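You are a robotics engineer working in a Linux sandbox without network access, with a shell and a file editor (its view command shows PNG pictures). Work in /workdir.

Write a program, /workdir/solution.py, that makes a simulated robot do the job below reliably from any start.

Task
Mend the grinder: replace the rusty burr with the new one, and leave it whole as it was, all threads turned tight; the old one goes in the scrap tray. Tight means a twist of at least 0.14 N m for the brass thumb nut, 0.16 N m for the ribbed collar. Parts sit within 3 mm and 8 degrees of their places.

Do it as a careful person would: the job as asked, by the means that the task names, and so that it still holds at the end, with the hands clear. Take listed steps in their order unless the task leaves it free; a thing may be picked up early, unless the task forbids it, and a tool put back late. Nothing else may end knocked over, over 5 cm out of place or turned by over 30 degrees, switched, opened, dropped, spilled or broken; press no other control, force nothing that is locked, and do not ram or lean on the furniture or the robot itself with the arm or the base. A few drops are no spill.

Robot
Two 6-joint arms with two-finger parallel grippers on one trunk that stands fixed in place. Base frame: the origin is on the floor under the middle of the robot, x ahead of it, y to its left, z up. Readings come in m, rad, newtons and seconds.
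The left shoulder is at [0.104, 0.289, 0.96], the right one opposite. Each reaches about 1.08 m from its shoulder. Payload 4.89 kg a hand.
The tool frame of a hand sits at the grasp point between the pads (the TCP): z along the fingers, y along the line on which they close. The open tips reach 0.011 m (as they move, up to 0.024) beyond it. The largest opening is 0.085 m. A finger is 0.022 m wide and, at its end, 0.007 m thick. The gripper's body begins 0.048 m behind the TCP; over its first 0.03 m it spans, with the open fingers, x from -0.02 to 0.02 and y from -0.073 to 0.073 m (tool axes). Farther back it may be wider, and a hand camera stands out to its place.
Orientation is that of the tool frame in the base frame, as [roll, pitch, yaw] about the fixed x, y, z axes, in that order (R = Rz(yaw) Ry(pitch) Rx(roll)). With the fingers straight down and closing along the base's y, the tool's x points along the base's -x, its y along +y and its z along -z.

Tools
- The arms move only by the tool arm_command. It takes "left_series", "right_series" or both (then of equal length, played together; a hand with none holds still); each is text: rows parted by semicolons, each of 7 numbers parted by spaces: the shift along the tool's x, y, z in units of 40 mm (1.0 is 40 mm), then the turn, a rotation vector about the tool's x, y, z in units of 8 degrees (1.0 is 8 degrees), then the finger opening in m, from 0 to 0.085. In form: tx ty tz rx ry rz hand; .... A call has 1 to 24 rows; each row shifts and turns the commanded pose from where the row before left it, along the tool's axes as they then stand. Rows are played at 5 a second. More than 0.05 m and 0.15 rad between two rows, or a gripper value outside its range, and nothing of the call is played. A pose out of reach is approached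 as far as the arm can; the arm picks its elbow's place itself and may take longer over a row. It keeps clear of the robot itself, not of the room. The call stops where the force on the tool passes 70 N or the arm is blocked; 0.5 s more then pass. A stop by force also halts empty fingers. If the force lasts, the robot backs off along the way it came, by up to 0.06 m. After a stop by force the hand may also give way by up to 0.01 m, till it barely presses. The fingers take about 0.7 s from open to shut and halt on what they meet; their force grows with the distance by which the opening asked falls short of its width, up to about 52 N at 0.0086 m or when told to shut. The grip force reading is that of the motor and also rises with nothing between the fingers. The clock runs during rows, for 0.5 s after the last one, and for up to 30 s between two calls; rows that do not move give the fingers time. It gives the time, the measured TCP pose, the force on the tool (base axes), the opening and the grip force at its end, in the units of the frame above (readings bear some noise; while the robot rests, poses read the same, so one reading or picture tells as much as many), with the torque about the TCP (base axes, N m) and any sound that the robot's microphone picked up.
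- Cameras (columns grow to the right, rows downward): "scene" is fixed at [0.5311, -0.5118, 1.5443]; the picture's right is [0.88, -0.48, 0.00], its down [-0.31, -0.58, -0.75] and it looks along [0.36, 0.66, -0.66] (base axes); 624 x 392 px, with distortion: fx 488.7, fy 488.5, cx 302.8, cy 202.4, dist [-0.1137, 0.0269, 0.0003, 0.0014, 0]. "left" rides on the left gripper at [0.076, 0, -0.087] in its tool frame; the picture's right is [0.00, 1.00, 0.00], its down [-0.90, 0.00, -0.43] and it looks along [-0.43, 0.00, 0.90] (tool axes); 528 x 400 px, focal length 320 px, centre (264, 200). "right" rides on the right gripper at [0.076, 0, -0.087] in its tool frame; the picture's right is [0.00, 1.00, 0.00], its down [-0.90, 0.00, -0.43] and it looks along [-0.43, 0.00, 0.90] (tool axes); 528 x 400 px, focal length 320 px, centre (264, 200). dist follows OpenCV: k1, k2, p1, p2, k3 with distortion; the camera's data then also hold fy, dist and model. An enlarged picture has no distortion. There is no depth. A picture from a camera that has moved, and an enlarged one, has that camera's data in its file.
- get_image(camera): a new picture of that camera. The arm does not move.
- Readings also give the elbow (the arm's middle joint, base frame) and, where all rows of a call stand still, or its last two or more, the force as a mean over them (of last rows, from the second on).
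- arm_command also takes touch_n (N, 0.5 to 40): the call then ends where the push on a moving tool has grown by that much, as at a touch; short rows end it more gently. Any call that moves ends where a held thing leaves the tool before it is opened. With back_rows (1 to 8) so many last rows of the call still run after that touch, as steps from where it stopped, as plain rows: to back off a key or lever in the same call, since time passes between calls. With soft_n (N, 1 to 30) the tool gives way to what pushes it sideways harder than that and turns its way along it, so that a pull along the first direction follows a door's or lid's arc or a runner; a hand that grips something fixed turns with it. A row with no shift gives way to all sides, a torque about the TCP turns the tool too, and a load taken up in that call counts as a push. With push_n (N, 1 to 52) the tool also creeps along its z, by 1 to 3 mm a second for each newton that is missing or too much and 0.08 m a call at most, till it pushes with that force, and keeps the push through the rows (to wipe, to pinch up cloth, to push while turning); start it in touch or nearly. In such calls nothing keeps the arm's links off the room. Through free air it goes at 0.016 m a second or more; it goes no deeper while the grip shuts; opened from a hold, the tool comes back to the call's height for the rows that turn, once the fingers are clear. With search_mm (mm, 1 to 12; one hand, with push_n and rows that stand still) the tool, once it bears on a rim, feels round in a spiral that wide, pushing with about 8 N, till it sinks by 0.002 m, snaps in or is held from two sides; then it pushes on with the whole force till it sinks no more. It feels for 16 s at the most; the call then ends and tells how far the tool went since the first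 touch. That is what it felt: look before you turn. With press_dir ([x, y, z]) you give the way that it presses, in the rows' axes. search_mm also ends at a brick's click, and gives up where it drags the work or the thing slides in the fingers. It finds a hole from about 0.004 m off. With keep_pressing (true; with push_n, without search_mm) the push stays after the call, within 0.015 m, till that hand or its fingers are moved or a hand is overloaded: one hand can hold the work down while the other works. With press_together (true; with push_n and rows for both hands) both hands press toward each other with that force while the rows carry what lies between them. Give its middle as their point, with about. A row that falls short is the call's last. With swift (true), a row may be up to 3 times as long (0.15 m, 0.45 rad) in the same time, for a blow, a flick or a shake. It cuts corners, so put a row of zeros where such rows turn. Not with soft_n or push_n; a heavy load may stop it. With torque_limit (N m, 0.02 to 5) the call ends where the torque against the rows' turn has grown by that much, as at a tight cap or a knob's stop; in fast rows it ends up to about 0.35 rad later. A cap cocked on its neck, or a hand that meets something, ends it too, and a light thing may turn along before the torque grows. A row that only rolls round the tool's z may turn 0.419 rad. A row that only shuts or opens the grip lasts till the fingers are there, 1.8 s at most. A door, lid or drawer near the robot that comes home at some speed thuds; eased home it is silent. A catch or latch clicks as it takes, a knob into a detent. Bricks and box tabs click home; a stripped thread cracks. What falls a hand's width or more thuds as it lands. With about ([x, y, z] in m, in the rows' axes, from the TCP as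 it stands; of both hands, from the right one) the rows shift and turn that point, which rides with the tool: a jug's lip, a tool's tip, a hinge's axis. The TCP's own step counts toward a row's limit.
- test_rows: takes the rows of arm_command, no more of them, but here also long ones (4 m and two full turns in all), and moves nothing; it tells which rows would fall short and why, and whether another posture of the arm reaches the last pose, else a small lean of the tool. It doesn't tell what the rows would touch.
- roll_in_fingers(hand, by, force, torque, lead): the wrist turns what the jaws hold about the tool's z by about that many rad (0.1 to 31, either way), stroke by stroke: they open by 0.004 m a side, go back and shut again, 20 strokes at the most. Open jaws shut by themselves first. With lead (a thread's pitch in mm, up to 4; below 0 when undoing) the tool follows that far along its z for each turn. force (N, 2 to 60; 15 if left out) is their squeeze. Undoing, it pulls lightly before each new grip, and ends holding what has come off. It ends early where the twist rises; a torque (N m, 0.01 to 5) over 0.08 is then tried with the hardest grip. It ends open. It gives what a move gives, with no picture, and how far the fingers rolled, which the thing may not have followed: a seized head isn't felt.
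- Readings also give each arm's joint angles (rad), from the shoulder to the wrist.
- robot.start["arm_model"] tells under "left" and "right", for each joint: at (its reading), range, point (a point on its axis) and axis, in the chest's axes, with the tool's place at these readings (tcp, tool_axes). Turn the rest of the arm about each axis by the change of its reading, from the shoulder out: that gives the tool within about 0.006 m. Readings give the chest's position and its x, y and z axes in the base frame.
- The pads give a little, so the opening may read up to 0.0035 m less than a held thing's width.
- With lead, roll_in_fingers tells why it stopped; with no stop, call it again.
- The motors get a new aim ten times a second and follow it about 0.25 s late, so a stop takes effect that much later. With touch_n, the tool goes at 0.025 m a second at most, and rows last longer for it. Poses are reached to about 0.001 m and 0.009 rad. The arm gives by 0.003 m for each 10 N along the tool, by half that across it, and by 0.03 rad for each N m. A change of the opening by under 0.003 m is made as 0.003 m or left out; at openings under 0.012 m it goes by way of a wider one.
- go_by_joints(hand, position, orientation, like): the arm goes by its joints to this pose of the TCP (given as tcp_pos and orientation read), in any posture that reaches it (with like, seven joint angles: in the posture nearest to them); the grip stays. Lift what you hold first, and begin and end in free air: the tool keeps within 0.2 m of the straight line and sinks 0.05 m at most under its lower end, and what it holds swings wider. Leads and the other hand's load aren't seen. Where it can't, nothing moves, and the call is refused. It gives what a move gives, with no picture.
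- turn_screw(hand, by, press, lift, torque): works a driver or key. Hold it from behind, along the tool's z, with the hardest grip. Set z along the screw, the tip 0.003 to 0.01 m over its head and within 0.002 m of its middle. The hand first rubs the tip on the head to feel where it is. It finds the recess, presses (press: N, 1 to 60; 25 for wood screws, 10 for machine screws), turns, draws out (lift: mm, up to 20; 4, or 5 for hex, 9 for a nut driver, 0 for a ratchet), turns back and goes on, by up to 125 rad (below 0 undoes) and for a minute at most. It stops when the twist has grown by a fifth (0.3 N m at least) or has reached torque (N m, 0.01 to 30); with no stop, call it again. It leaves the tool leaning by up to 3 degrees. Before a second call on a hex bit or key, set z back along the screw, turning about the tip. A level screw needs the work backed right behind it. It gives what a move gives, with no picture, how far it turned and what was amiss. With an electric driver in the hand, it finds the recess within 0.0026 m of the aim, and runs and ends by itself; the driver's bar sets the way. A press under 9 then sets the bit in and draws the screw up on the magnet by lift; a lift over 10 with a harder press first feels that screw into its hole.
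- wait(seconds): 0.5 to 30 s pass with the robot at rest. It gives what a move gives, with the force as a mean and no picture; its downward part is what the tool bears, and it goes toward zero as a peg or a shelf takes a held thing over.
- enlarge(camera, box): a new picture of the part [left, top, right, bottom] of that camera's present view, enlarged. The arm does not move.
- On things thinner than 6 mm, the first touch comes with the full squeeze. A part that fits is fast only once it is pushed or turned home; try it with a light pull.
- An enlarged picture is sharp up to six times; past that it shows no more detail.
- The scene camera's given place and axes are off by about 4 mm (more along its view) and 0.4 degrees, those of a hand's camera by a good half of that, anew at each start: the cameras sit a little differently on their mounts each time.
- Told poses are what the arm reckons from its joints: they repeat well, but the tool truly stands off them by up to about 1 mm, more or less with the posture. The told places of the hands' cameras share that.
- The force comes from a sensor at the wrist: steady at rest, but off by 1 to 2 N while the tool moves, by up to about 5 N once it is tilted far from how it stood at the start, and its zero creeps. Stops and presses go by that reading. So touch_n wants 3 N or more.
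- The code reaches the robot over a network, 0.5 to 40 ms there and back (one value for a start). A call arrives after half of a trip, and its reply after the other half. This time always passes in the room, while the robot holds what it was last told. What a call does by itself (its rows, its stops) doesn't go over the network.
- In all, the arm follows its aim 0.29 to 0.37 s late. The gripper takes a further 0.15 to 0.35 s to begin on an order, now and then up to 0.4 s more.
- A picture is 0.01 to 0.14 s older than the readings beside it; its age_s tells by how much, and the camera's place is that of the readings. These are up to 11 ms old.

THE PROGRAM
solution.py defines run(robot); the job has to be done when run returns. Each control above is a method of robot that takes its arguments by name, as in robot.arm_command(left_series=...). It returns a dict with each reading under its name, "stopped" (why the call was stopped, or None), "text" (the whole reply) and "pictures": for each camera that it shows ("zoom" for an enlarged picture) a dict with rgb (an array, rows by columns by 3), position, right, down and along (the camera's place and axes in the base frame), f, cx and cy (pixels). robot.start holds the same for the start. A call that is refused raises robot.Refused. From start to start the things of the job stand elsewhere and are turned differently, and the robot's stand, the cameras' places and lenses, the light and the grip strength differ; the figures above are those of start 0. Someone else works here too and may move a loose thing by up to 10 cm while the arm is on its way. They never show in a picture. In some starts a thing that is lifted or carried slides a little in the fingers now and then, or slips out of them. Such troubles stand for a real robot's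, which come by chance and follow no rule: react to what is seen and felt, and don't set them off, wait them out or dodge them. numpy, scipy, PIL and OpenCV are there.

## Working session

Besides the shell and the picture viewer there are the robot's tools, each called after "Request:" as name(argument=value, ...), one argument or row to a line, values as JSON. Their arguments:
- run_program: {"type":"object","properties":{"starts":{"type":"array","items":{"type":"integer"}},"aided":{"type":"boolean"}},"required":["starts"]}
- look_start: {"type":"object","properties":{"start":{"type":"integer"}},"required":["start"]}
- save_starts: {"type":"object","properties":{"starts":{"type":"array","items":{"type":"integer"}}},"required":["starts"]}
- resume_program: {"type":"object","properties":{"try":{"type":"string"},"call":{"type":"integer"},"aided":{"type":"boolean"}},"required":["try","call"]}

Start 0 reads:
time: 0.0
left_tcp_pos: [0.5881, 0.458, 1.141]
left_orientation: [-3.141, 0.0, 3.142]
left_contact_force: [0.0, 0.0, 0.0]
left_wrist_torque: [0.0, 0.0, 0.0]
left_opening: 0.0852
left_finger_force: 0.0
left_joint angles: [-0.328, 0.047, 0.0, 1.525, 1.574, 1.571, -0.326]
left_elbow: [0.0821, 0.42, 1.3849]
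right_tcp_pos: [0.5338, -0.1702, 1.1753]
right_orientation: [3.14, 0.0, 3.142]
right_contact_force: [0.0, 0.0, 0.0]
right_wrist_torque: [0.0, 0.0, 0.0]
right_opening: 0.0852
right_finger_force: 0.0
right_joint angles: [0.232, 0.065, 0.0, 1.421, 1.487, 1.571, 0.232]
right_elbow: [0.0849, -0.4069, 1.3842]
chest position: [0.0002, -0.0, 0.9601]
chest axes: [[1.0, 0.0, 0.0], [0.0, 1.0, 0.0], [0.0, 0.0, 1.0]]
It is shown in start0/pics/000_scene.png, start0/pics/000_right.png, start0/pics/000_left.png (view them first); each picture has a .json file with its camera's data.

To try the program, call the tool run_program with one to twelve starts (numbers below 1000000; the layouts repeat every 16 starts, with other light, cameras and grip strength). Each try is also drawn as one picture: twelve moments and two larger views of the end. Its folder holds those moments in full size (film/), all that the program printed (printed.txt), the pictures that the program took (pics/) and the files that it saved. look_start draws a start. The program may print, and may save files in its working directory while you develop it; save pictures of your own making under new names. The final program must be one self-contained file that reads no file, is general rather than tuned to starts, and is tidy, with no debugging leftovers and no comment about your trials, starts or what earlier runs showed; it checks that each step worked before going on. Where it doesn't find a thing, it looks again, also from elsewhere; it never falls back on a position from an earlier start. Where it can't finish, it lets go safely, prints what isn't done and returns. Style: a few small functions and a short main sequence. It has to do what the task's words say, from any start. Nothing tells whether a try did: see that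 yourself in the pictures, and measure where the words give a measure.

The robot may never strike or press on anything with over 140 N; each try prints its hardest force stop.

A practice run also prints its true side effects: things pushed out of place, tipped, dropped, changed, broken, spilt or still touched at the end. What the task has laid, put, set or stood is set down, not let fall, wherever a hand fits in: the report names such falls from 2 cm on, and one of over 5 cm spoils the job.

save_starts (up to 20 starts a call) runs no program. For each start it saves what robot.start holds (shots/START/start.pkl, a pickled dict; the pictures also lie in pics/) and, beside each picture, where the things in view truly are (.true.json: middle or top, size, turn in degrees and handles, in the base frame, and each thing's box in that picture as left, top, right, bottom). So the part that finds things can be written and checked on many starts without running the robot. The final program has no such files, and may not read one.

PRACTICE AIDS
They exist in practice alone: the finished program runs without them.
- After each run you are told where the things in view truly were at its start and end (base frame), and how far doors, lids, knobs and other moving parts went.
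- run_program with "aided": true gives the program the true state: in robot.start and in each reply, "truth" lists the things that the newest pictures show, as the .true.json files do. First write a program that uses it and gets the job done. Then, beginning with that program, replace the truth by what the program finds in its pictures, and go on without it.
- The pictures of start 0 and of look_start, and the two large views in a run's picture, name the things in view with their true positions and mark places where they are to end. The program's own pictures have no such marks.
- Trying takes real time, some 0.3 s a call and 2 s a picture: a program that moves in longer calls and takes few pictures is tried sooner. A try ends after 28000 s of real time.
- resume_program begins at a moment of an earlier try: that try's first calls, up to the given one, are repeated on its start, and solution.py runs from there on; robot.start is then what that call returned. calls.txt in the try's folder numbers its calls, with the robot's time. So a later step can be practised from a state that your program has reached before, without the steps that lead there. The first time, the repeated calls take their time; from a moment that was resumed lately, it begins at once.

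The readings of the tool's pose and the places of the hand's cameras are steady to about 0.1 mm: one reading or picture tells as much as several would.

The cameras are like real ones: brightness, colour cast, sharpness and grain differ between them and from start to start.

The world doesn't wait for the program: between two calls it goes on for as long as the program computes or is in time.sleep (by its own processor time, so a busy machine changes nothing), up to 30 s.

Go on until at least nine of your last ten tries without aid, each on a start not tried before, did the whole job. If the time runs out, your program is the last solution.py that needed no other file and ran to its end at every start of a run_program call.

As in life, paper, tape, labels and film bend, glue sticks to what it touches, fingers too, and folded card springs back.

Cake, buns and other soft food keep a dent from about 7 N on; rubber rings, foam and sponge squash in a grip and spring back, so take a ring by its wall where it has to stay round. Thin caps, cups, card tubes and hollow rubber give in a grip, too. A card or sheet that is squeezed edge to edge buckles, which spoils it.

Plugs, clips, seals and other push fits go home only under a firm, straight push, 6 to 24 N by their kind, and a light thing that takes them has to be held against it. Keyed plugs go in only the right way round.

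```bash
cd /workdir; ls -laR . | head -50; cat start0/pics/*.json; nproc; free -g; python3 -c "import cv2, scipy, numpy, sys; print(sys.version, cv2.__version__, scipy.__version__, numpy.__version__)"
```

```text
.:
total 16
drwxr-xr-x  4 agent agent 4096 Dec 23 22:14 .
drwxr-xr-x 22 root  root  4096 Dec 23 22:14 ..
drwxr-xr-x  2 agent agent 4096 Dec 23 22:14 pics
drwxr-xr-x  3 agent agent 4096 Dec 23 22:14 start0

./pics:
total 8
drwxr-xr-x 2 agent agent 4096 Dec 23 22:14 .
drwxr-xr-x 4 agent agent 4096 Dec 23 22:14 ..

./start0:
total 12
drwxr-xr-x 3 agent agent 4096 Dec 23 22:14 .
drwxr-xr-x 4 agent agent 4096 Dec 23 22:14 ..
drwxr-xr-x 2 agent agent 4096 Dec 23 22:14 pics

./start0/pics:
total 860
drwxr-xr-x 2 agent agent   4096 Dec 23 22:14 .
drwxr-xr-x 3 agent agent   4096 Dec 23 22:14 ..
-rw-r--r-- 1 agent agent    196 Jan  1  1970 000_left.json
-rw-r--r-- 1 agent agent 267222 Jan  1  1970 000_left.png
-rw-r--r-- 1 agent agent    196 Jan  1  1970 000_right.json
-rw-r--r-- 1 agent agent 213470 Jan  1  1970 000_right.png
-rw-r--r-- 1 agent agent    276 Jan  1  1970 000_scene.json
-rw-r--r-- 1 agent agent 372039 Jan  1  1970 000_scene.png
{"position": [0.5117, 0.4588, 1.2286], "right": [-0.0026, 1.0, -0.0002], "down": [0.9034, 0.0025, 0.4288], "along": [0.4288, 0.0009, -0.9034], "f": 319.8, "cx": 264.0, "cy": 200.0, "age_s": 0.109}{"position": [0.4583, -0.1699, 1.2619], "right": [-0.0013, 1.0, 0.0006], "down": [0.9031, 0.0009, 0.4294], "along": [0.4294, 0.0012, -0.9031], "f": 319.8, "cx": 264.0, "cy": 200.0, "age_s": 0.115}{"position": [0.5311, -0.5118, 1.5443], "right": [0.8794, -0.4761, 0.0], "down": [-0.3145, -0.581, -0.7506], "along": [0.3574, 0.6601, -0.6607], "f": 488.7, "cx": 302.8, "cy": 202.4, "fy": 488.5, "dist": [-0.1137, 0.0269, 0.0003, 0.0014, 0], "model":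 "radial", "age_s": 0.118}2
               total        used        free      shared  buff/cache   available
Mem:               3           0           3           0           0           3
Swap:              0           0           0
3.13.15 (main, Aug  5 2026, 12:25:43) [GCC 15.3.0] 4.12.0 1.16.1 2.3.5
```

View /workdir/start0/pics/000_scene.png

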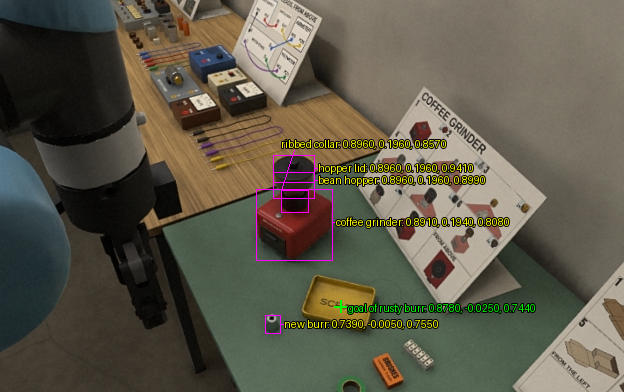

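View /workdir/start0/pics/000_right.png

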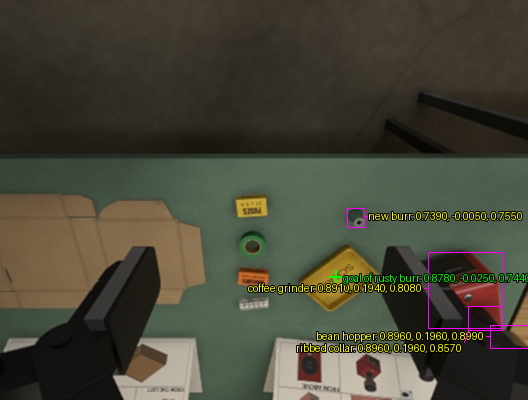

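View /workdir/start0/pics/000_left.png

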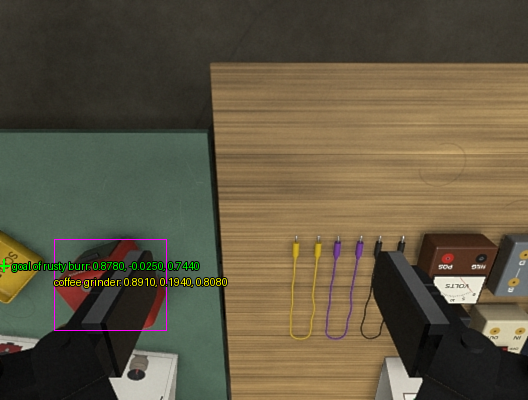

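Request:
save_starts(
  starts=[0,1,2,3,4,5,6,7,8,9,10,11,12,13,14,15],
)

```text
shots/0: start.pkl, pics/000_scene.true.json, pics/000_right.true.json, pics/000_left.true.json
shots/1: start.pkl, pics/000_scene.true.json, pics/000_right.true.json, pics/000_left.true.json
shots/2: start.pkl, pics/000_scene.true.json, pics/000_right.true.json, pics/000_left.true.json
shots/3: start.pkl, pics/000_scene.true.json, pics/000_right.true.json, pics/000_left.true.json
shots/4: start.pkl, pics/000_scene.true.json, pics/000_right.true.json, pics/000_left.true.json
shots/5: start.pkl, pics/000_scene.true.json, pics/000_right.true.json, pics/000_left.true.json
shots/6: start.pkl, pics/000_scene.true.json, pics/000_right.true.json, pics/000_left.true.json
shots/7: start.pkl, pics/000_scene.true.json, pics/000_right.true.json, pics/000_left.true.json
shots/8: start.pkl, pics/000_scene.true.json, pics/000_right.true.json, pics/000_left.true.json
shots/9: start.pkl, pics/000_scene.true.json, pics/000_right.true.json, pics/000_left.true.json
shots/10: start.pkl, pics/000_scene.true.json, pics/000_right.true.json, pics/000_left.true.json
shots/11: start.pkl, pics/000_scene.true.json, pics/000_right.true.json, pics/000_left.true.json
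shots/12: start.pkl, pics/000_scene.true.json, pics/000_right.true.json, pics/000_left.true.json
shots/13: start.pkl, pics/000_scene.true.json, pics/000_right.true.json, pics/000_left.true.json
shots/14: start.pkl, pics/000_scene.true.json, pics/000_right.true.json, pics/000_left.true.json
shots/15: start.pkl, pics/000_scene.true.json, pics/000_right.true.json, pics/000_left.true.json
```

```bash
cd /workdir; cat > solution.py <<'EOF'
import numpy as np
def run(robot):
    print({k:(v if k not in ('pictures',) else list(v)) for k,v in robot.start.items()})
    for box in ([370,80,550,310],[400,90,500,190],[440,150,550,260],[380,150,480,250],[400,210,500,310],[240,140,350,270],[250,300,296,346]):
        r=robot.enlarge(camera="scene",box=box)
        print(r['text'])
        print({k:(v if k!='rgb' else v.shape) for k,v in r['pictures']['zoom'].items()})
EOF
```

```text
(no output)
```

Request:
run_program(
  starts=[0],
  aided=true,
)

```text
start 0: the program ran to its end; ended at 0 s after 7 calls; force stops 0; side effects: none; picture: runs/002_start0/film.png
truly, at the start (base frame, m): coffee grinder middle [0.891, 0.194, 0.808], turned -70.0 degrees; new burr middle [0.739, -0.005, 0.755], turned -120.0 degrees; bean hopper middle [0.896, 0.196, 0.899], turned -70.0 degrees; hopper lid middle [0.896, 0.196, 0.941], turned -70.0 degrees; ribbed collar middle [0.896, 0.196, 0.857], turned -70.0 degrees; scrap top [0.878, -0.025, 0.744], turned -46.0 degrees
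truly, at the end (base frame, m): coffee grinder middle [0.891, 0.194, 0.808], turned -70.0 degrees; new burr middle [0.739, -0.005, 0.755], turned -120.0 degrees; bean hopper middle [0.896, 0.196, 0.899], turned -70.0 degrees; hopper lid middle [0.896, 0.196, 0.941], turned -70.0 degrees; ribbed collar middle [0.896, 0.196, 0.857], turned -70.0 degrees; scrap top [0.878, -0.025, 0.744], turned -46.0 degrees
, 'axis': [[0.0, 0.0, 1.0], [-0.2299, 0.9732, 0.0], [0.0, 0.0, 0.0], [-0.2299, 0.9732, 0.0], [0.2299, -0.9732, 0.0], [-0.9732, -0.2299, -0.0007], [0.0005, 0.0009, -1.0]], 'slides': [False, False, False, False, False, False, False], 'tcp': [0.5338, -0.1702, 0.2155], 'tool_axes': [[-1.0, 0.0001, -0.0005], [0.0001, 1.0, 0.0009], [0.0005, 0.0009, -1.0]]}}}
1.63 times; it has an f, cx and cy of its own
{'position': array([ 0.5311, -0.5118,  1.5443]), 'right': array([ 0.8794, -0.4761,  0.    ]), 'down': array([-0.3145, -0.581 , -0.7506]), 'along': array([ 0.3574,  0.6601, -0.6607]), 'f': 797.6, 'cx': 54.9, 'cy': 206.8, 'age_s': 0.092, 'rgb': (388, 624, 3)}
3.78 times; it has an f, cx and cy of its own
{'position': array([ 0.5311, -0.5118,  1.5443]), 'right': array([ 0.8794, -0.4761,  0.    ]), 'down': array([-0.3145, -0.581 , -0.7506]), 'along': array([ 0.3574,  0.6601, -0.6607]), 'f': 1847.9, 'cx': -253.9, 'cy': 435.4, 'age_s': 0.108, 'rgb': (388, 624, 3)}
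3.43 times; it has an f, cx and cy of its own
{'position': array([ 0.5311, -0.5118,  1.5443]), 'right': array([ 0.8794, -0.4761,  0.    ]), 'down': array([-0.3145, -0.581 , -0.7506]), 'along': array([ 0.3574,  0.6601, -0.6607]), 'f': 1675.2, 'cx': -361.1, 'cy': 184.9, 'age_s': 0.105, 'rgb': (388, 624, 3)}
3.82 times; it has an f, cx and cy of its own
{'position': array([ 0.5311, -0.5118,  1.5443]), 'right': array([ 0.8794, -0.4761,  0.    ]), 'down': array([-0.3145, -0.581 , -0.7506]), 'along': array([ 0.3574,  0.6601, -0.6607]), 'f': 1868.9, 'cx': -179.9, 'cy': 203.7, 'age_s': 0.088, 'rgb': (388, 624, 3)}
3.79 times; it has an f, cx and cy of its own
{'position': array([ 0.5311, -0.5118,  1.5443]), 'right': array([ 0.8794, -0.4761,  0.    ]), 'down': array([-0.3145, -0.581 , -0.7506]), 'along': array([ 0.3574,  0.6601, -0.6607]), 'f': 1852.7, 'cx': -255.2, 'cy': -29.1, 'age_s': 0.095, 'rgb': (388, 624, 3)}
2.97 times; it has an f, cx and cy of its own
{'position': array([ 0.5311, -0.5118,  1.5443]), 'right': array([ 0.8794, -0.4761,  0.    ]), 'down': array([-0.3145, -0.581 , -0.7506]), 'along': array([ 0.3574,  0.6601, -0.6607]), 'f': 1452.9, 'cx': 335.3, 'cy': 186.3, 'age_s': 0.111, 'rgb': (388, 624, 3)}
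8.22 times; it has an f, cx and cy of its own
{'position': array([ 0.5311, -0.5118,  1.5443]), 'right': array([ 0.8794, -0.4761,  0.    ]), 'down': array([-0.3145, -0.581 , -0.7506]), 'along': array([ 0.3574,  0.6601, -0.6607]), 'f': 4019.4, 'cx': 559.8, 'cy': -806.9, 'age_s': 0.118, 'rgb': (388, 624, 3)}
```

```bash
cd /workdir; ls runs/002_start0 runs/002_start0/pics; cat runs/002_start0/printed.txt | head -c 6000; ls shots/0/pics; cat shots/0/pics/*true.json
```

```text
runs/002_start0:
calls.txt
film
film.png
pics
printed.txt
solution.py

runs/002_start0/pics:
000_left.json
000_left.png
000_right.json
000_right.png
000_scene.json
000_scene.png
001_zoom.json
001_zoom.png
002_zoom.json
002_zoom.png
003_zoom.json
003_zoom.png
004_zoom.json
004_zoom.png
005_zoom.json
005_zoom.png
006_zoom.json
006_zoom.png
007_zoom.json
007_zoom.png
{'stopped': None, 'text': 'time: 0.0\nleft_tcp_pos: [0.5881, 0.458, 1.141]\nleft_orientation: [-3.141, 0.0, 3.142]\nleft_contact_force: [0.0, 0.0, 0.0]\nleft_wrist_torque: [0.0, 0.0, 0.0]\nleft_opening: 0.0852\nleft_finger_force: 0.0\nleft_joint angles: [-0.328, 0.047, 0.0, 1.525, 1.574, 1.571, -0.326]\nleft_elbow: [0.0821, 0.42, 1.3849]\nright_tcp_pos: [0.5338, -0.1702, 1.1753]\nright_orientation: [3.14, 0.0, 3.142]\nright_contact_force: [0.0, 0.0, 0.0]\nright_wrist_torque: [0.0, 0.0, 0.0]\nright_opening: 0.0852\nright_finger_force: 0.0\nright_joint angles: [0.232, 0.065, 0.0, 1.421, 1.487, 1.571, 0.232]\nright_elbow: [0.0849, -0.4069, 1.3842]\nchest position: [0.0002, -0.0, 0.9601]\nchest axes: [[1.0, 0.0, 0.0], [0.0, 1.0, 0.0], [0.0, 0.0, 1.0]]', 'time': 0.0, 'left_tcp_pos': [0.5881, 0.458, 1.141], 'left_orientation': [-3.141, 0.0, 3.142], 'left_contact_force': [0.0, 0.0, 0.0], 'left_wrist_torque': [0.0, 0.0, 0.0], 'left_opening': 0.0852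, 'left_finger_force': 0.0, 'left_joint angles': [-0.328, 0.047, 0.0, 1.525, 1.574, 1.571, -0.326], 'left_elbow': [0.0821, 0.42, 1.3849], 'right_tcp_pos': [0.5338, -0.1702, 1.1753], 'right_orientation': [3.14, 0.0, 3.142], 'right_contact_force': [0.0, 0.0, 0.0], 'right_wrist_torque': [0.0, 0.0, 0.0], 'right_opening': 0.0852, 'right_finger_force': 0.0, 'right_joint angles': [0.232, 0.065, 0.0, 1.421, 1.487, 1.571, 0.232], 'right_elbow': [0.0849, -0.4069, 1.3842], 'chest position': [0.0002, -0.0, 0.9601], 'chest axes': [[1.0, 0.0, 0.0], [0.0, 1.0, 0.0], [0.0, 0.0, 1.0]], 'truth': [{'name': 'coffee grinder', 'centre': [0.891, 0.194, 0.808], 'size': [0.115, 0.15, 0.136], 'yaw': -70.0, 'tilt': 0, 'foot_top_z': [0.74, 0.876]}, {'name': 'new burr', 'centre': [0.739, -0.005, 0.755], 'size': [0.027, 0.027, 0.03], 'yaw': -120.0, 'tilt': 0, 'foot_top_z': [0.74, 0.77]}, {'name': 'bean hopper', 'centre': [0.896, 0.196, 0.899], 'size': [0.082, 0.082, 0.07], 'yaw': -70.0, 'tilt': 0, 'foot_top_z': [0.864, 0.934]}, {'name': 'hopper lid', 'centre': [0.896, 0.196, 0.941], 'size': [0.086, 0.086, 0.028], 'yaw': -70.0, 'tilt': 0, 'foot_top_z': [0.927, 0.955]}, {'name': 'ribbed collar', 'centre': [0.896, 0.196, 0.857], 'size': [0.056, 0.056, 0.037], 'yaw': -70.0, 'tilt': 0, 'foot_top_z': [0.839, 0.876]}, {'name': 'scrap', 'top': [0.878, -0.025, 0.744], 'size': [0.124, 0.094], 'yaw': -46.0}], 'pictures': ['scene', 'right', 'left'], 'arm_model': {'left': {'at': [-0.32777, 0.048, 0.0, 1.52629, 1.57394, 1.57097, -0.3269], 'range': [[-2.96706, 2.96706], [-1.65806, 1.95477], [0.0, 0.0], [0.03491, 2.86234], [-1.15192, 4.76475], [-2.96706, 2.96706], [-3.05433, 3.05433]], 'point': [[0.06, 0.42, 0.0], [0.1044, 0.2893, 0.0], [0.1044, 0.2893, 0.0], [0.0815, 0.4199, 0.4245], [0.4527, 0.5461, 0.4232], [0.4936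, 0.4259, 0.4232], [0.5882, 0.4581, 0.3232]], 'axis': [[0.0, 0.0, -1.0], [-0.3219, 0.9468, 0.0], [0.0, 0.0, 0.0], [-0.3219, 0.9468, 0.0], [0.3219, -0.9468, 0.0], [0.9468, 0.3219, -0.0003], [0.0003, 0.0, 1.0]], 'slides': [False, False, False, False, False, False, False], 'tcp': [0.5882, 0.4581, 0.1811], 'tool_axes': [[-1.0, -0.0008, 0.0003], [-0.0008, 1.0, 0.0], [-0.0003, 0.0, -1.0]]}, 'right': {'at': [0.23195, 0.06528, 0.0, 1.42017, 1.48632, 1.56992, 0.23195], 'range': [[-2.96706, 2.96706], [-1.65806, 1.95477], [0.0, 0.0], [0.03491, 2.86234], [-1.15192, 4.76475], [-2.96706, 2.96706], [-3.05433, 3.05433]], 'point': [[0.06, -0.42, 0.0], [0.0283, -0.2857, 0.0], [0.0283, -0.2857, 0.0], [0.0854, -0.4068, 0.4241], [0.4655, -0.317, 0.4574], [0.4363, -0.1934, 0.4575], [0.5337, -0.1704, 0.3575]], 'axis': [[0.0, 0.0, 1.0], [-0.2299, 0.9732, 0.0], [0.0, 0.0, 0.0], [-0.2299, 0.9732, 0.0], [0.2299, -0.9732, 0.0], [-0.9732, -0.2299, -0.0007], [0.0005, 0.0009, -1.0]], 'slides': [False, False, False, False, False, False, False], 'tcp': [0.5338, -0.1702, 0.2155], 'tool_axes': [[-1.0, 0.0001, -0.0005], [0.0001, 1.0, 0.0009], [0.0005, 0.0009, -1.0]]}}}
1.63 times; it has an f, cx and cy of its own
{'position': array([ 0.5311, -0.5118,  1.5443]), 'right': array([ 0.8794, -0.4761,  0.    ]), 'down': array([-0.3145, -0.581 , -0.7506]), 'along': array([ 0.3574,  0.6601, -0.6607]), 'f': 797.6, 'cx': 54.9, 'cy': 206.8, 'age_s': 0.092, 'rgb': (388, 624, 3)}
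3.78 times; it has an f, cx and cy of its own
{'position': array([ 0.5311, -0.5118,  1.5443]), 'right': array([ 0.8794, -0.4761,  0.    ]), 'down': array([-0.3145, -0.581 , -0.7506]), 'along': array([ 0.3574,  0.6601, -0.6607]), 'f': 1847.9, 'cx': -253.9, 'cy': 435.4, 'age_s': 0.108, 'rgb': (388, 624, 3)}
3.43 times; it has an f, cx and cy of its own
{'position': array([ 0.5311, -0.5118,  1.5443]), 'right': array([ 0.8794, -0.4761,  0.    ]), 'down': array([-0.3145, -0.581 , -0.7506]), 'along': array([ 0.3574,  0.6601, -0.6607]), 'f': 1675.2, 'cx': -361.1, 'cy': 184.9, 'age_s': 0.105, 'rgb': (388, 624, 3)}
3.82 times; it has an f, cx and cy of its own
{'position': array([ 0.5311, -0.5118,  1.5443]), 'right': array([ 0.8794, -0.4761,  0.    ]), 'down': array([-0.3145, -0.581 , -0.7506]), 'along': array([ 0.3574,  0.6601, -0.6607]), 'f': 1868.9, 'cx': -179.9, 'cy': 203.7, 'age_s': 0.088, 'rgb': (388, 624, 3)}
3.79 times; it has an f, cx and cy of its own
{'position': array([ 0.5311, -0.5118,  1.5443]), 'right': array([ 0.8794, -0.4761,  0.    ]), 'down': array([-0.3145, -0.581 , -0.7506]), 'along': array([ 0.3574,  0.6601, -0.6607]), 'f': 1852.7, 'cx': -255.2, 'cy': -29.1, 'age_s': 0.095, 'rgb': (388, 624, 3)}
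2.97 times; it has an f, cx and cy of its own
{'position': array([ 0.5311, -0.5118,  1.5443]), 'right': array([ 0.8794, -0.4761,  0.    ]), 'down': array([-0.3145, -0.581 , -0.7506]), 'along': array([ 0.3574,  0.6601, -0.6607]), 'f': 1452.9, 'cx': 335.3, 'cy': 186.3, 'age_s': 0.111, 'rgb': (388, 624, 3)}
8.22 times; it has an f, cx and cy of its own
{'position': array([ 0.5311, -0.5118,  1.5443]), 'right': array([ 0.8794, -0.4761,  0.    ]), 'down': array([-0.3145, -0.581 , -0.7506]), 'along': array([ 0.3574,  0.6601, -0.6607]), 'f': 4019.4, 'cx': 559.8000_left.json
000_left.png
000_left.true.json
000_right.json
000_right.png
000_right.true.json
000_scene.json
000_scene.png
000_scene.true.json
{"time_s": 0.0, "things": [{"name": "coffee grinder", "centre": [0.891, 0.194, 0.808], "size": [0.115, 0.15, 0.136], "yaw": -70.0, "tilt": 0, "foot_top_z": [0.74, 0.876], "box": [54, 239, 166, 330]}, {"name": "new burr", "centre": [0.739, -0.005, 0.755], "size": [0.027, 0.027, 0.03], "yaw": -120.0, "tilt": 0, "foot_top_z": [0.74, 0.77]}, {"name": "bean hopper", "centre": [0.896, 0.196, 0.899], "size": [0.082, 0.082, 0.07], "yaw": -70.0, "tilt": 0, "foot_top_z": [0.864, 0.934]}, {"name": "hopper lid", "centre": [0.896, 0.196, 0.941], "size": [0.086, 0.086, 0.028], "yaw": -70.0, "tilt": 0, "foot_top_z": [0.927, 0.955]}, {"name": "ribbed collar", "centre": [0.896, 0.196, 0.857], "size": [0.056, 0.056, 0.037], "yaw": -70.0, "tilt": 0, "foot_top_z": [0.839, 0.876]}, {"name": "scrap", "top": [0.878, -0.025, 0.744], "size": [0.124, 0.094], "yaw": -46.0}]}{"time_s": 0.0, "things": [{"name": "coffee grinder", "centre": [0.891, 0.194, 0.808], "size": [0.115, 0.15, 0.136], "yaw": -70.0, "tilt": 0, "foot_top_z": [0.74, 0.876], "box": [428, 252, 502, 328]}, {"name": "new burr", "centre": [0.739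, -0.005, 0.755], "size": [0.027, 0.027, 0.03], "yaw": -120.0, "tilt": 0, "foot_top_z": [0.74, 0.77], "box": [347, 208, 364, 227]}, {"name": "bean hopper", "centre": [0.896, 0.196, 0.899], "size": [0.082, 0.082, 0.07], "yaw": -70.0, "tilt": 0, "foot_top_z": [0.864, 0.934], "box": [490, 325, 528, 348]}, {"name": "hopper lid", "centre": [0.896, 0.196, 0.941], "size": [0.086, 0.086, 0.028], "yaw": -70.0, "tilt": 0, "foot_top_z": [0.927, 0.955]}, {"name": "ribbed collar", "centre": [0.896, 0.196, 0.857], "size": [0.056, 0.056, 0.037], "yaw": -70.0, "tilt": 0, "foot_top_z": [0.839, 0.876], "box": [468, 306, 502, 330]}, {"name": "scrap", "top": [0.878, -0.025, 0.744], "size": [0.124, 0.094], "yaw": -46.0}]}{"time_s": 0.0, "things": [{"name": "coffee grinder", "centre": [0.891, 0.194, 0.808], "size": [0.115, 0.15, 0.136], "yaw": -70.0, "tilt": 0, "foot_top_z": [0.74, 0.876], "box": [256, 189, 332, 260]}, {"name": "new burr", "centre": [0.739, -0.005, 0.755], "size": [0.027, 0.027, 0.03], "yaw": -120.0, "tilt": 0, "foot_top_z": [0.74, 0.77], "box": [265, 315, 280, 333]}, {"name": "bean hopper", "centre": [0.896, 0.196, 0.899], "size": [0.082, 0.082, 0.07], "yaw": -70.0, "tilt": 0, "foot_top_z": [0.864, 0.934], "box": [273, 172, 314, 198]}, {"name": "hopper lid", "centre": [0.896, 0.196, 0.941], "size": [0.086, 0.086, 0.028], "yaw": -70.0, "tilt": 0, "foot_top_z": [0.927, 0.955], "box": [273, 155, 314, 182]}, {"name": "ribbed collar", "centre": [0.896, 0.196, 0.857], "size": [0.056, 0.056, 0.037], "yaw": -70.0, "tilt": 0, "foot_top_z": [0.839, 0.876], "box": [281, 190, 308, 212]}, {"name": "scrap", "top": [0.878, -0.025, 0.744], "size": [0.124, 0.094], "yaw": -46.0}]}
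```

View /workdir/runs/002_start0/pics/001_zoom.png

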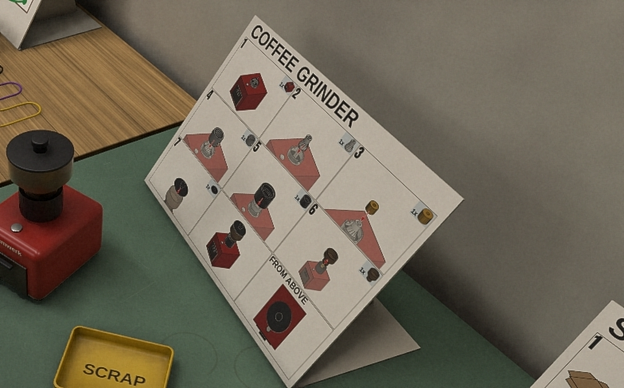

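View /workdir/runs/002_start0/pics/002_zoom.png

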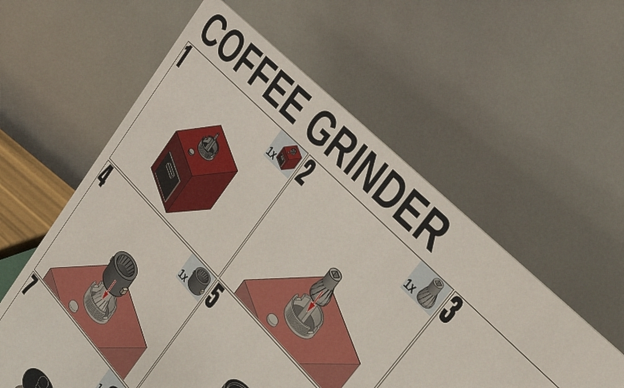

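View /workdir/runs/002_start0/pics/003_zoom.png

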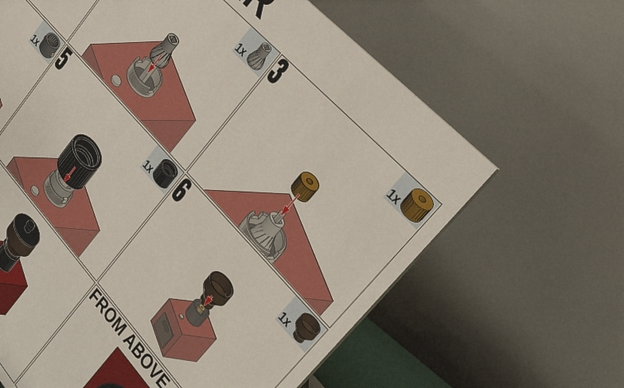

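View /workdir/runs/002_start0/pics/006_zoom.png

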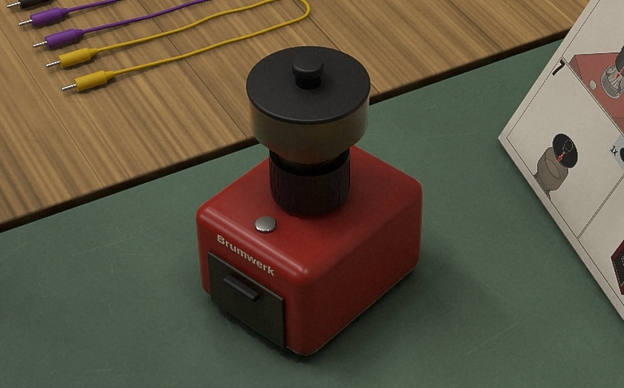

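View /workdir/runs/002_start0/pics/007_zoom.png

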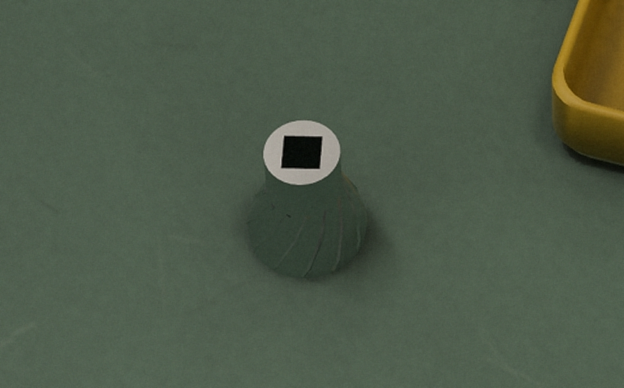

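```bash
cd /workdir; mkdir -p dev; cat > dev/m.py <<'EOF'
import pickle, json, numpy as np, cv2
ims=[]
for s in range(16):
    st=pickle.load(open(f'shots/{s}/start.pkl','rb'))
    t=json.load(open(f'shots/{s}/pics/000_scene.true.json'))['things']
    print(s, 'cam',st['pictures']['scene']['position'],'L',st['left_tcp_pos'],'R',st['right_tcp_pos'], st['chest position'])
    for x in t: print('    ',x['name'],x.get('centre',x.get('top')),x['size'],x['yaw'],x.get('foot_top_z'),x.get('box'))
    im=st['pictures']['scene']['rgb'][:,:,::-1].copy()
    cv2.putText(im,str(s),(5,25),0,0.9,(0,255,255),2)
    ims.append(cv2.resize(im,(624,392)))
for k in range(4):
    cv2.imwrite(f'dev/scene{k}.png',np.vstack([np.hstack(ims[4*k:4*k+2]),np.hstack(ims[4*k+2:4*k+4])]))
EOF
python3 dev/m.py
```

```text
0 cam [ 0.5311 -0.5118  1.5443] L [0.5881, 0.458, 1.141] R [0.5338, -0.1702, 1.1753] [0.0002, -0.0, 0.9601]
     coffee grinder [0.891, 0.194, 0.808] [0.115, 0.15, 0.136] -70.0 [0.74, 0.876] [256, 189, 332, 260]
     new burr [0.739, -0.005, 0.755] [0.027, 0.027, 0.03] -120.0 [0.74, 0.77] [265, 315, 280, 333]
     bean hopper [0.896, 0.196, 0.899] [0.082, 0.082, 0.07] -70.0 [0.864, 0.934] [273, 172, 314, 198]
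     hopper lid [0.896, 0.196, 0.941] [0.086, 0.086, 0.028] -70.0 [0.927, 0.955] [273, 155, 314, 182]
     ribbed collar [0.896, 0.196, 0.857] [0.056, 0.056, 0.037] -70.0 [0.839, 0.876] [281, 190, 308, 212]
     scrap [0.878, -0.025, 0.744] [0.124, 0.094] -46.0 None None
1 cam [-0.0825 -0.6274  1.2842] L [0.6228, 0.4645, 1.1081] R [0.4743, -0.0141, 1.1776] [-0.0001, -0.0, 0.9601]
     coffee grinder [0.848, 0.271, 0.808] [0.115, 0.15, 0.136] -83.0 [0.74, 0.876] [254, 224, 313, 272]
     new burr [0.803, 0.032, 0.755] [0.027, 0.027, 0.03] 155.0 [0.74, 0.77] [335, 279, 346, 294]
     bean hopper [0.853, 0.271, 0.899] [0.082, 0.082, 0.07] -83.0 [0.864, 0.934] [268, 196, 299, 218]
     hopper lid [0.853, 0.271, 0.941] [0.086, 0.086, 0.028] -83.0 [0.927, 0.955] [268, 187, 299, 200]
     ribbed collar [0.853, 0.271, 0.857] [0.056, 0.056, 0.037] -83.0 [0.839, 0.876] [273, 214, 295, 232]
     scrap [0.913, 0.081, 0.744] [0.124, 0.094] -109.0 None None
     yellow plug [0.836, 0.565, 0.746] [0.012, 0.012, 0.05] -90.0 [0.74, 0.752] [209, 233, 221, 240]
     yellow plug [0.836, 0.605, 0.746] [0.012, 0.012, 0.05] -90.0 [0.74, 0.752] [201, 231, 213, 237]
2 cam [ 0.7071 -0.765   1.4278] L [0.5531, 0.2274, 1.0982] R [0.6438, -0.3421, 1.1093] [-0.0, 0.0, 0.96]
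     coffee grinder [0.798, 0.004, 0.808] [0.115, 0.15, 0.136] -94.0 [0.74, 0.876] [185, 204, 265, 279]
     new burr [0.957, -0.079, 0.755] [0.027, 0.027, 0.03] 21.0 [0.74, 0.77] [304, 255, 318, 273]
     bean hopper [0.803, 0.004, 0.899] [0.082, 0.082, 0.07] -94.0 [0.864, 0.934] [197, 183, 242, 214]
     hopper lid [0.803, 0.004, 0.941] [0.086, 0.086, 0.028] -94.0 [0.927, 0.955] [196, 167, 242, 194]
     ribbed collar [0.803, 0.004, 0.857] [0.056, 0.056, 0.037] -94.0 [0.839, 0.876] [207, 203, 238, 231]
     scrap [0.94, -0.2, 0.744] [0.124, 0.094] -90.0 None None
     yellow carton [0.765, -0.345, 0.749] [0.052, 0.034, 0.019] -86.0 [0.74, 0.759] [235, 384, 267, 415]
     green tape roll [0.847, -0.345, 0.749] [0.047, 0.047, 0.019] -90.0 [0.74, 0.759] [285, 373, 317, 406]Traceback (most recent call last):
  File "/workdir/dev/m.py", line 7, in <module>
    for x in t: print('    ',x['name'],x.get('centre',x.get('top')),x['size'],x['yaw'],x.get('foot_top_z'),x.get('box'))
                                                                    ~^^^^^^^^
KeyError: 'size'
```

```bash
cd /workdir; cat > dev/m.py <<'EOF'
import pickle, json, numpy as np, cv2
ims=[]
for s in range(16):
    st=pickle.load(open(f'shots/{s}/start.pkl','rb'))
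    T={}
    for c in ('left','right','scene'):
        for x in json.load(open(f'shots/{s}/pics/000_{c}.true.json'))['things']: T[x['name']]=x
    p=st['pictures']['scene']
    print(s, 'cam',p['position'],p['rgb'].shape,round(p['f']),'L',st['left_tcp_pos'][:3],'R',st['right_tcp_pos'])
    print('    ',' | '.join(f"{n} {T[n].get('centre',T[n].get('top'))} {T[n].get('yaw')}" if n in T else n+' -' for n in ('coffee grinder','new burr','scrap')), T.get('hopper lid',{}).get('foot_top_z'))
    im=p['rgb'][:,:,::-1].copy()
    cv2.putText(im,str(s),(5,25),0,0.9,(0,255,255),2)
    ims.append(cv2.resize(im,(624,392)))
for k in range(4):
    cv2.imwrite(f'dev/scene{k}.png',np.vstack([np.hstack(ims[4*k:4*k+2]),np.hstack(ims[4*k+2:4*k+4])]))
EOF
python3 dev/m.py
```

```text
0 cam [ 0.5311 -0.5118  1.5443] (392, 624, 3) 489 L [0.5881, 0.458, 1.141] R [0.5338, -0.1702, 1.1753]
     coffee grinder [0.891, 0.194, 0.808] -70.0 | new burr [0.739, -0.005, 0.755] -120.0 | scrap [0.878, -0.025, 0.744] -46.0 [0.927, 0.955]
1 cam [-0.0825 -0.6274  1.2842] (392, 624, 3) 489 L [0.6228, 0.4645, 1.1081] R [0.4743, -0.0141, 1.1776]
     coffee grinder [0.848, 0.271, 0.808] -83.0 | new burr [0.803, 0.032, 0.755] 155.0 | scrap [0.913, 0.081, 0.744] -109.0 [0.927, 0.955]
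2 cam [ 0.7071 -0.765   1.4278] (392, 624, 3) 489 L [0.5531, 0.2274, 1.0982] R [0.6438, -0.3421, 1.1093]
     coffee grinder [0.798, 0.004, 0.808] -94.0 | new burr [0.957, -0.079, 0.755] 21.0 | scrap [0.94, -0.2, 0.744] -90.0 [0.927, 0.955]
3 cam [0.461  0.5307 1.5104] (392, 624, 3) 489 L [0.5294, 0.1842, 1.1747] R [0.5067, -0.24, 1.1874]
     coffee grinder [0.646, 0.035, 0.808] -115.0 | new burr [0.785, 0.119, 0.755] 25.0 | scrap [0.79, -0.15, 0.744] -90.0 [0.927, 0.955]
4 cam [ 0.4958 -0.9367  1.7477] (392, 624, 3) 489 L [0.512, 0.2287, 1.1536] R [0.5249, -0.1966, 1.1431]
     coffee grinder [0.876, 0.076, 0.808] -107.0 | new burr [0.721, -0.055, 0.755] -44.0 | scrap [0.841, -0.179, 0.744] -156.0 [0.927, 0.955]
5 cam [ 0.3365 -0.5495  1.4053] (392, 624, 3) 489 L [0.5737, 0.3447, 1.1557] R [0.4582, -0.1223, 1.1937]
     coffee grinder [0.813, 0.127, 0.808] -120.0 | new burr [0.894, -0.015, 0.755] 9.0 | scrap [0.808, -0.121, 0.744] 104.0 [0.927, 0.955]
6 cam [ 0.6325 -0.5714  1.3888] (392, 624, 3) 473 L [0.594, 0.4641, 1.1265] R [0.4659, -0.0896, 1.1481]
     coffee grinder [0.725, 0.242, 0.808] -137.0 | new burr [0.581, 0.049, 0.755] 144.0 | scrap [0.79, 0.0, 0.744] -90.0 [0.927, 0.955]
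7 cam [ 0.5978 -0.5798  1.4858] (392, 624, 3) 463 L [0.4356, 0.3526, 1.1994] R [0.4735, -0.0229, 1.1001]
     coffee grinder [0.823, 0.256, 0.808] -112.0 | new burr [0.63, -0.073, 0.755] 139.0 | scrap [0.722, -0.004, 0.744] -92.0 [0.927, 0.955]
8 cam [ 0.4637 -0.5242  1.5132] (392, 624, 3) 489 L [0.6159, 0.4238, 1.12] R [0.4634, -0.1017, 1.1778]
     coffee grinder [0.909, 0.181, 0.808] -139.0 | new burr [0.765, 0.08, 0.755] 9.0 | scrap [0.864, -0.084, 0.744] -152.0 [0.927, 0.955]
9 cam [ 0.77   -0.6072  1.4295] (392, 624, 3) 443 L [0.6103, 0.475, 1.1432] R [0.4695, -0.0669, 1.1663]
     coffee grinder [0.845, 0.178, 0.808] -63.0 | new burr [0.821, -0.022, 0.755] -157.0 | scrap [0.969, -0.035, 0.744] 28.0 [0.927, 0.955]
10 cam [ 0.3741 -0.5305  1.3899] (392, 624, 3) 489 L [0.6531, 0.3676, 1.1176] R [0.6243, -0.2032, 1.1059]
     coffee grinder [0.707, 0.072, 0.808] -38.0 | new burr [0.887, -0.046, 0.755] -64.0 | scrap [0.84, -0.15, 0.744] -90.0 [0.927, 0.955]
11 cam [ 0.4136 -0.8804  1.5534] (392, 624, 3) 489 L [0.5742, 0.3738, 1.137] R [0.4622, -0.1042, 1.1933]
     coffee grinder [0.754, 0.138, 0.808] -70.0 | new burr [0.702, 0.014, 0.755] 65.0 | scrap [0.79, -0.05, 0.744] -90.0 [0.927, 0.955]
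12 cam [ 0.4981 -0.5405  1.485 ] (392, 624, 3) 489 L [0.4777, 0.2925, 1.1963] R [0.4638, -0.0983, 1.2004]
     coffee grinder [0.804, 0.193, 0.808] -100.0 | new burr [0.715, -0.043, 0.755] -92.0 | scrap [0.854, -0.055, 0.744] 177.0 [0.927, 0.955]
13 cam [0.3431 1.0022 1.5749] (392, 624, 3) 489 L [0.49, 0.2723, 1.1623] R [0.5313, -0.178, 1.1422]
     coffee grinder [0.851, 0.075, 0.808] -87.0 | new burr [0.686, -0.175, 0.755] 118.0 | scrap [0.657, 0.075, 0.744] 162.0 [0.927, 0.955]
14 cam [ 0.5202 -0.459   1.5124] (392, 624, 3) 489 L [0.5402, 0.348, 1.1237] R [0.4706, -0.0585, 1.1545]
     coffee grinder [0.891, 0.253, 0.808] -34.0 | new burr [0.769, 0.205, 0.755] -162.0 | scrap [0.89, 0.0, 0.744] -90.0 [0.927, 0.955]
15 cam [ 0.591  -0.5739  1.4443] (392, 624, 3) 489 L [0.5922, 0.3543, 1.18] R [0.4643, -0.0974, 1.1524]
     coffee grinder [0.852, 0.154, 0.808] -158.0 | new burr [0.736, 0.096, 0.755] -40.0 | scrap [0.818, -0.05, 0.744] 75.0 [0.927, 0.955]
```

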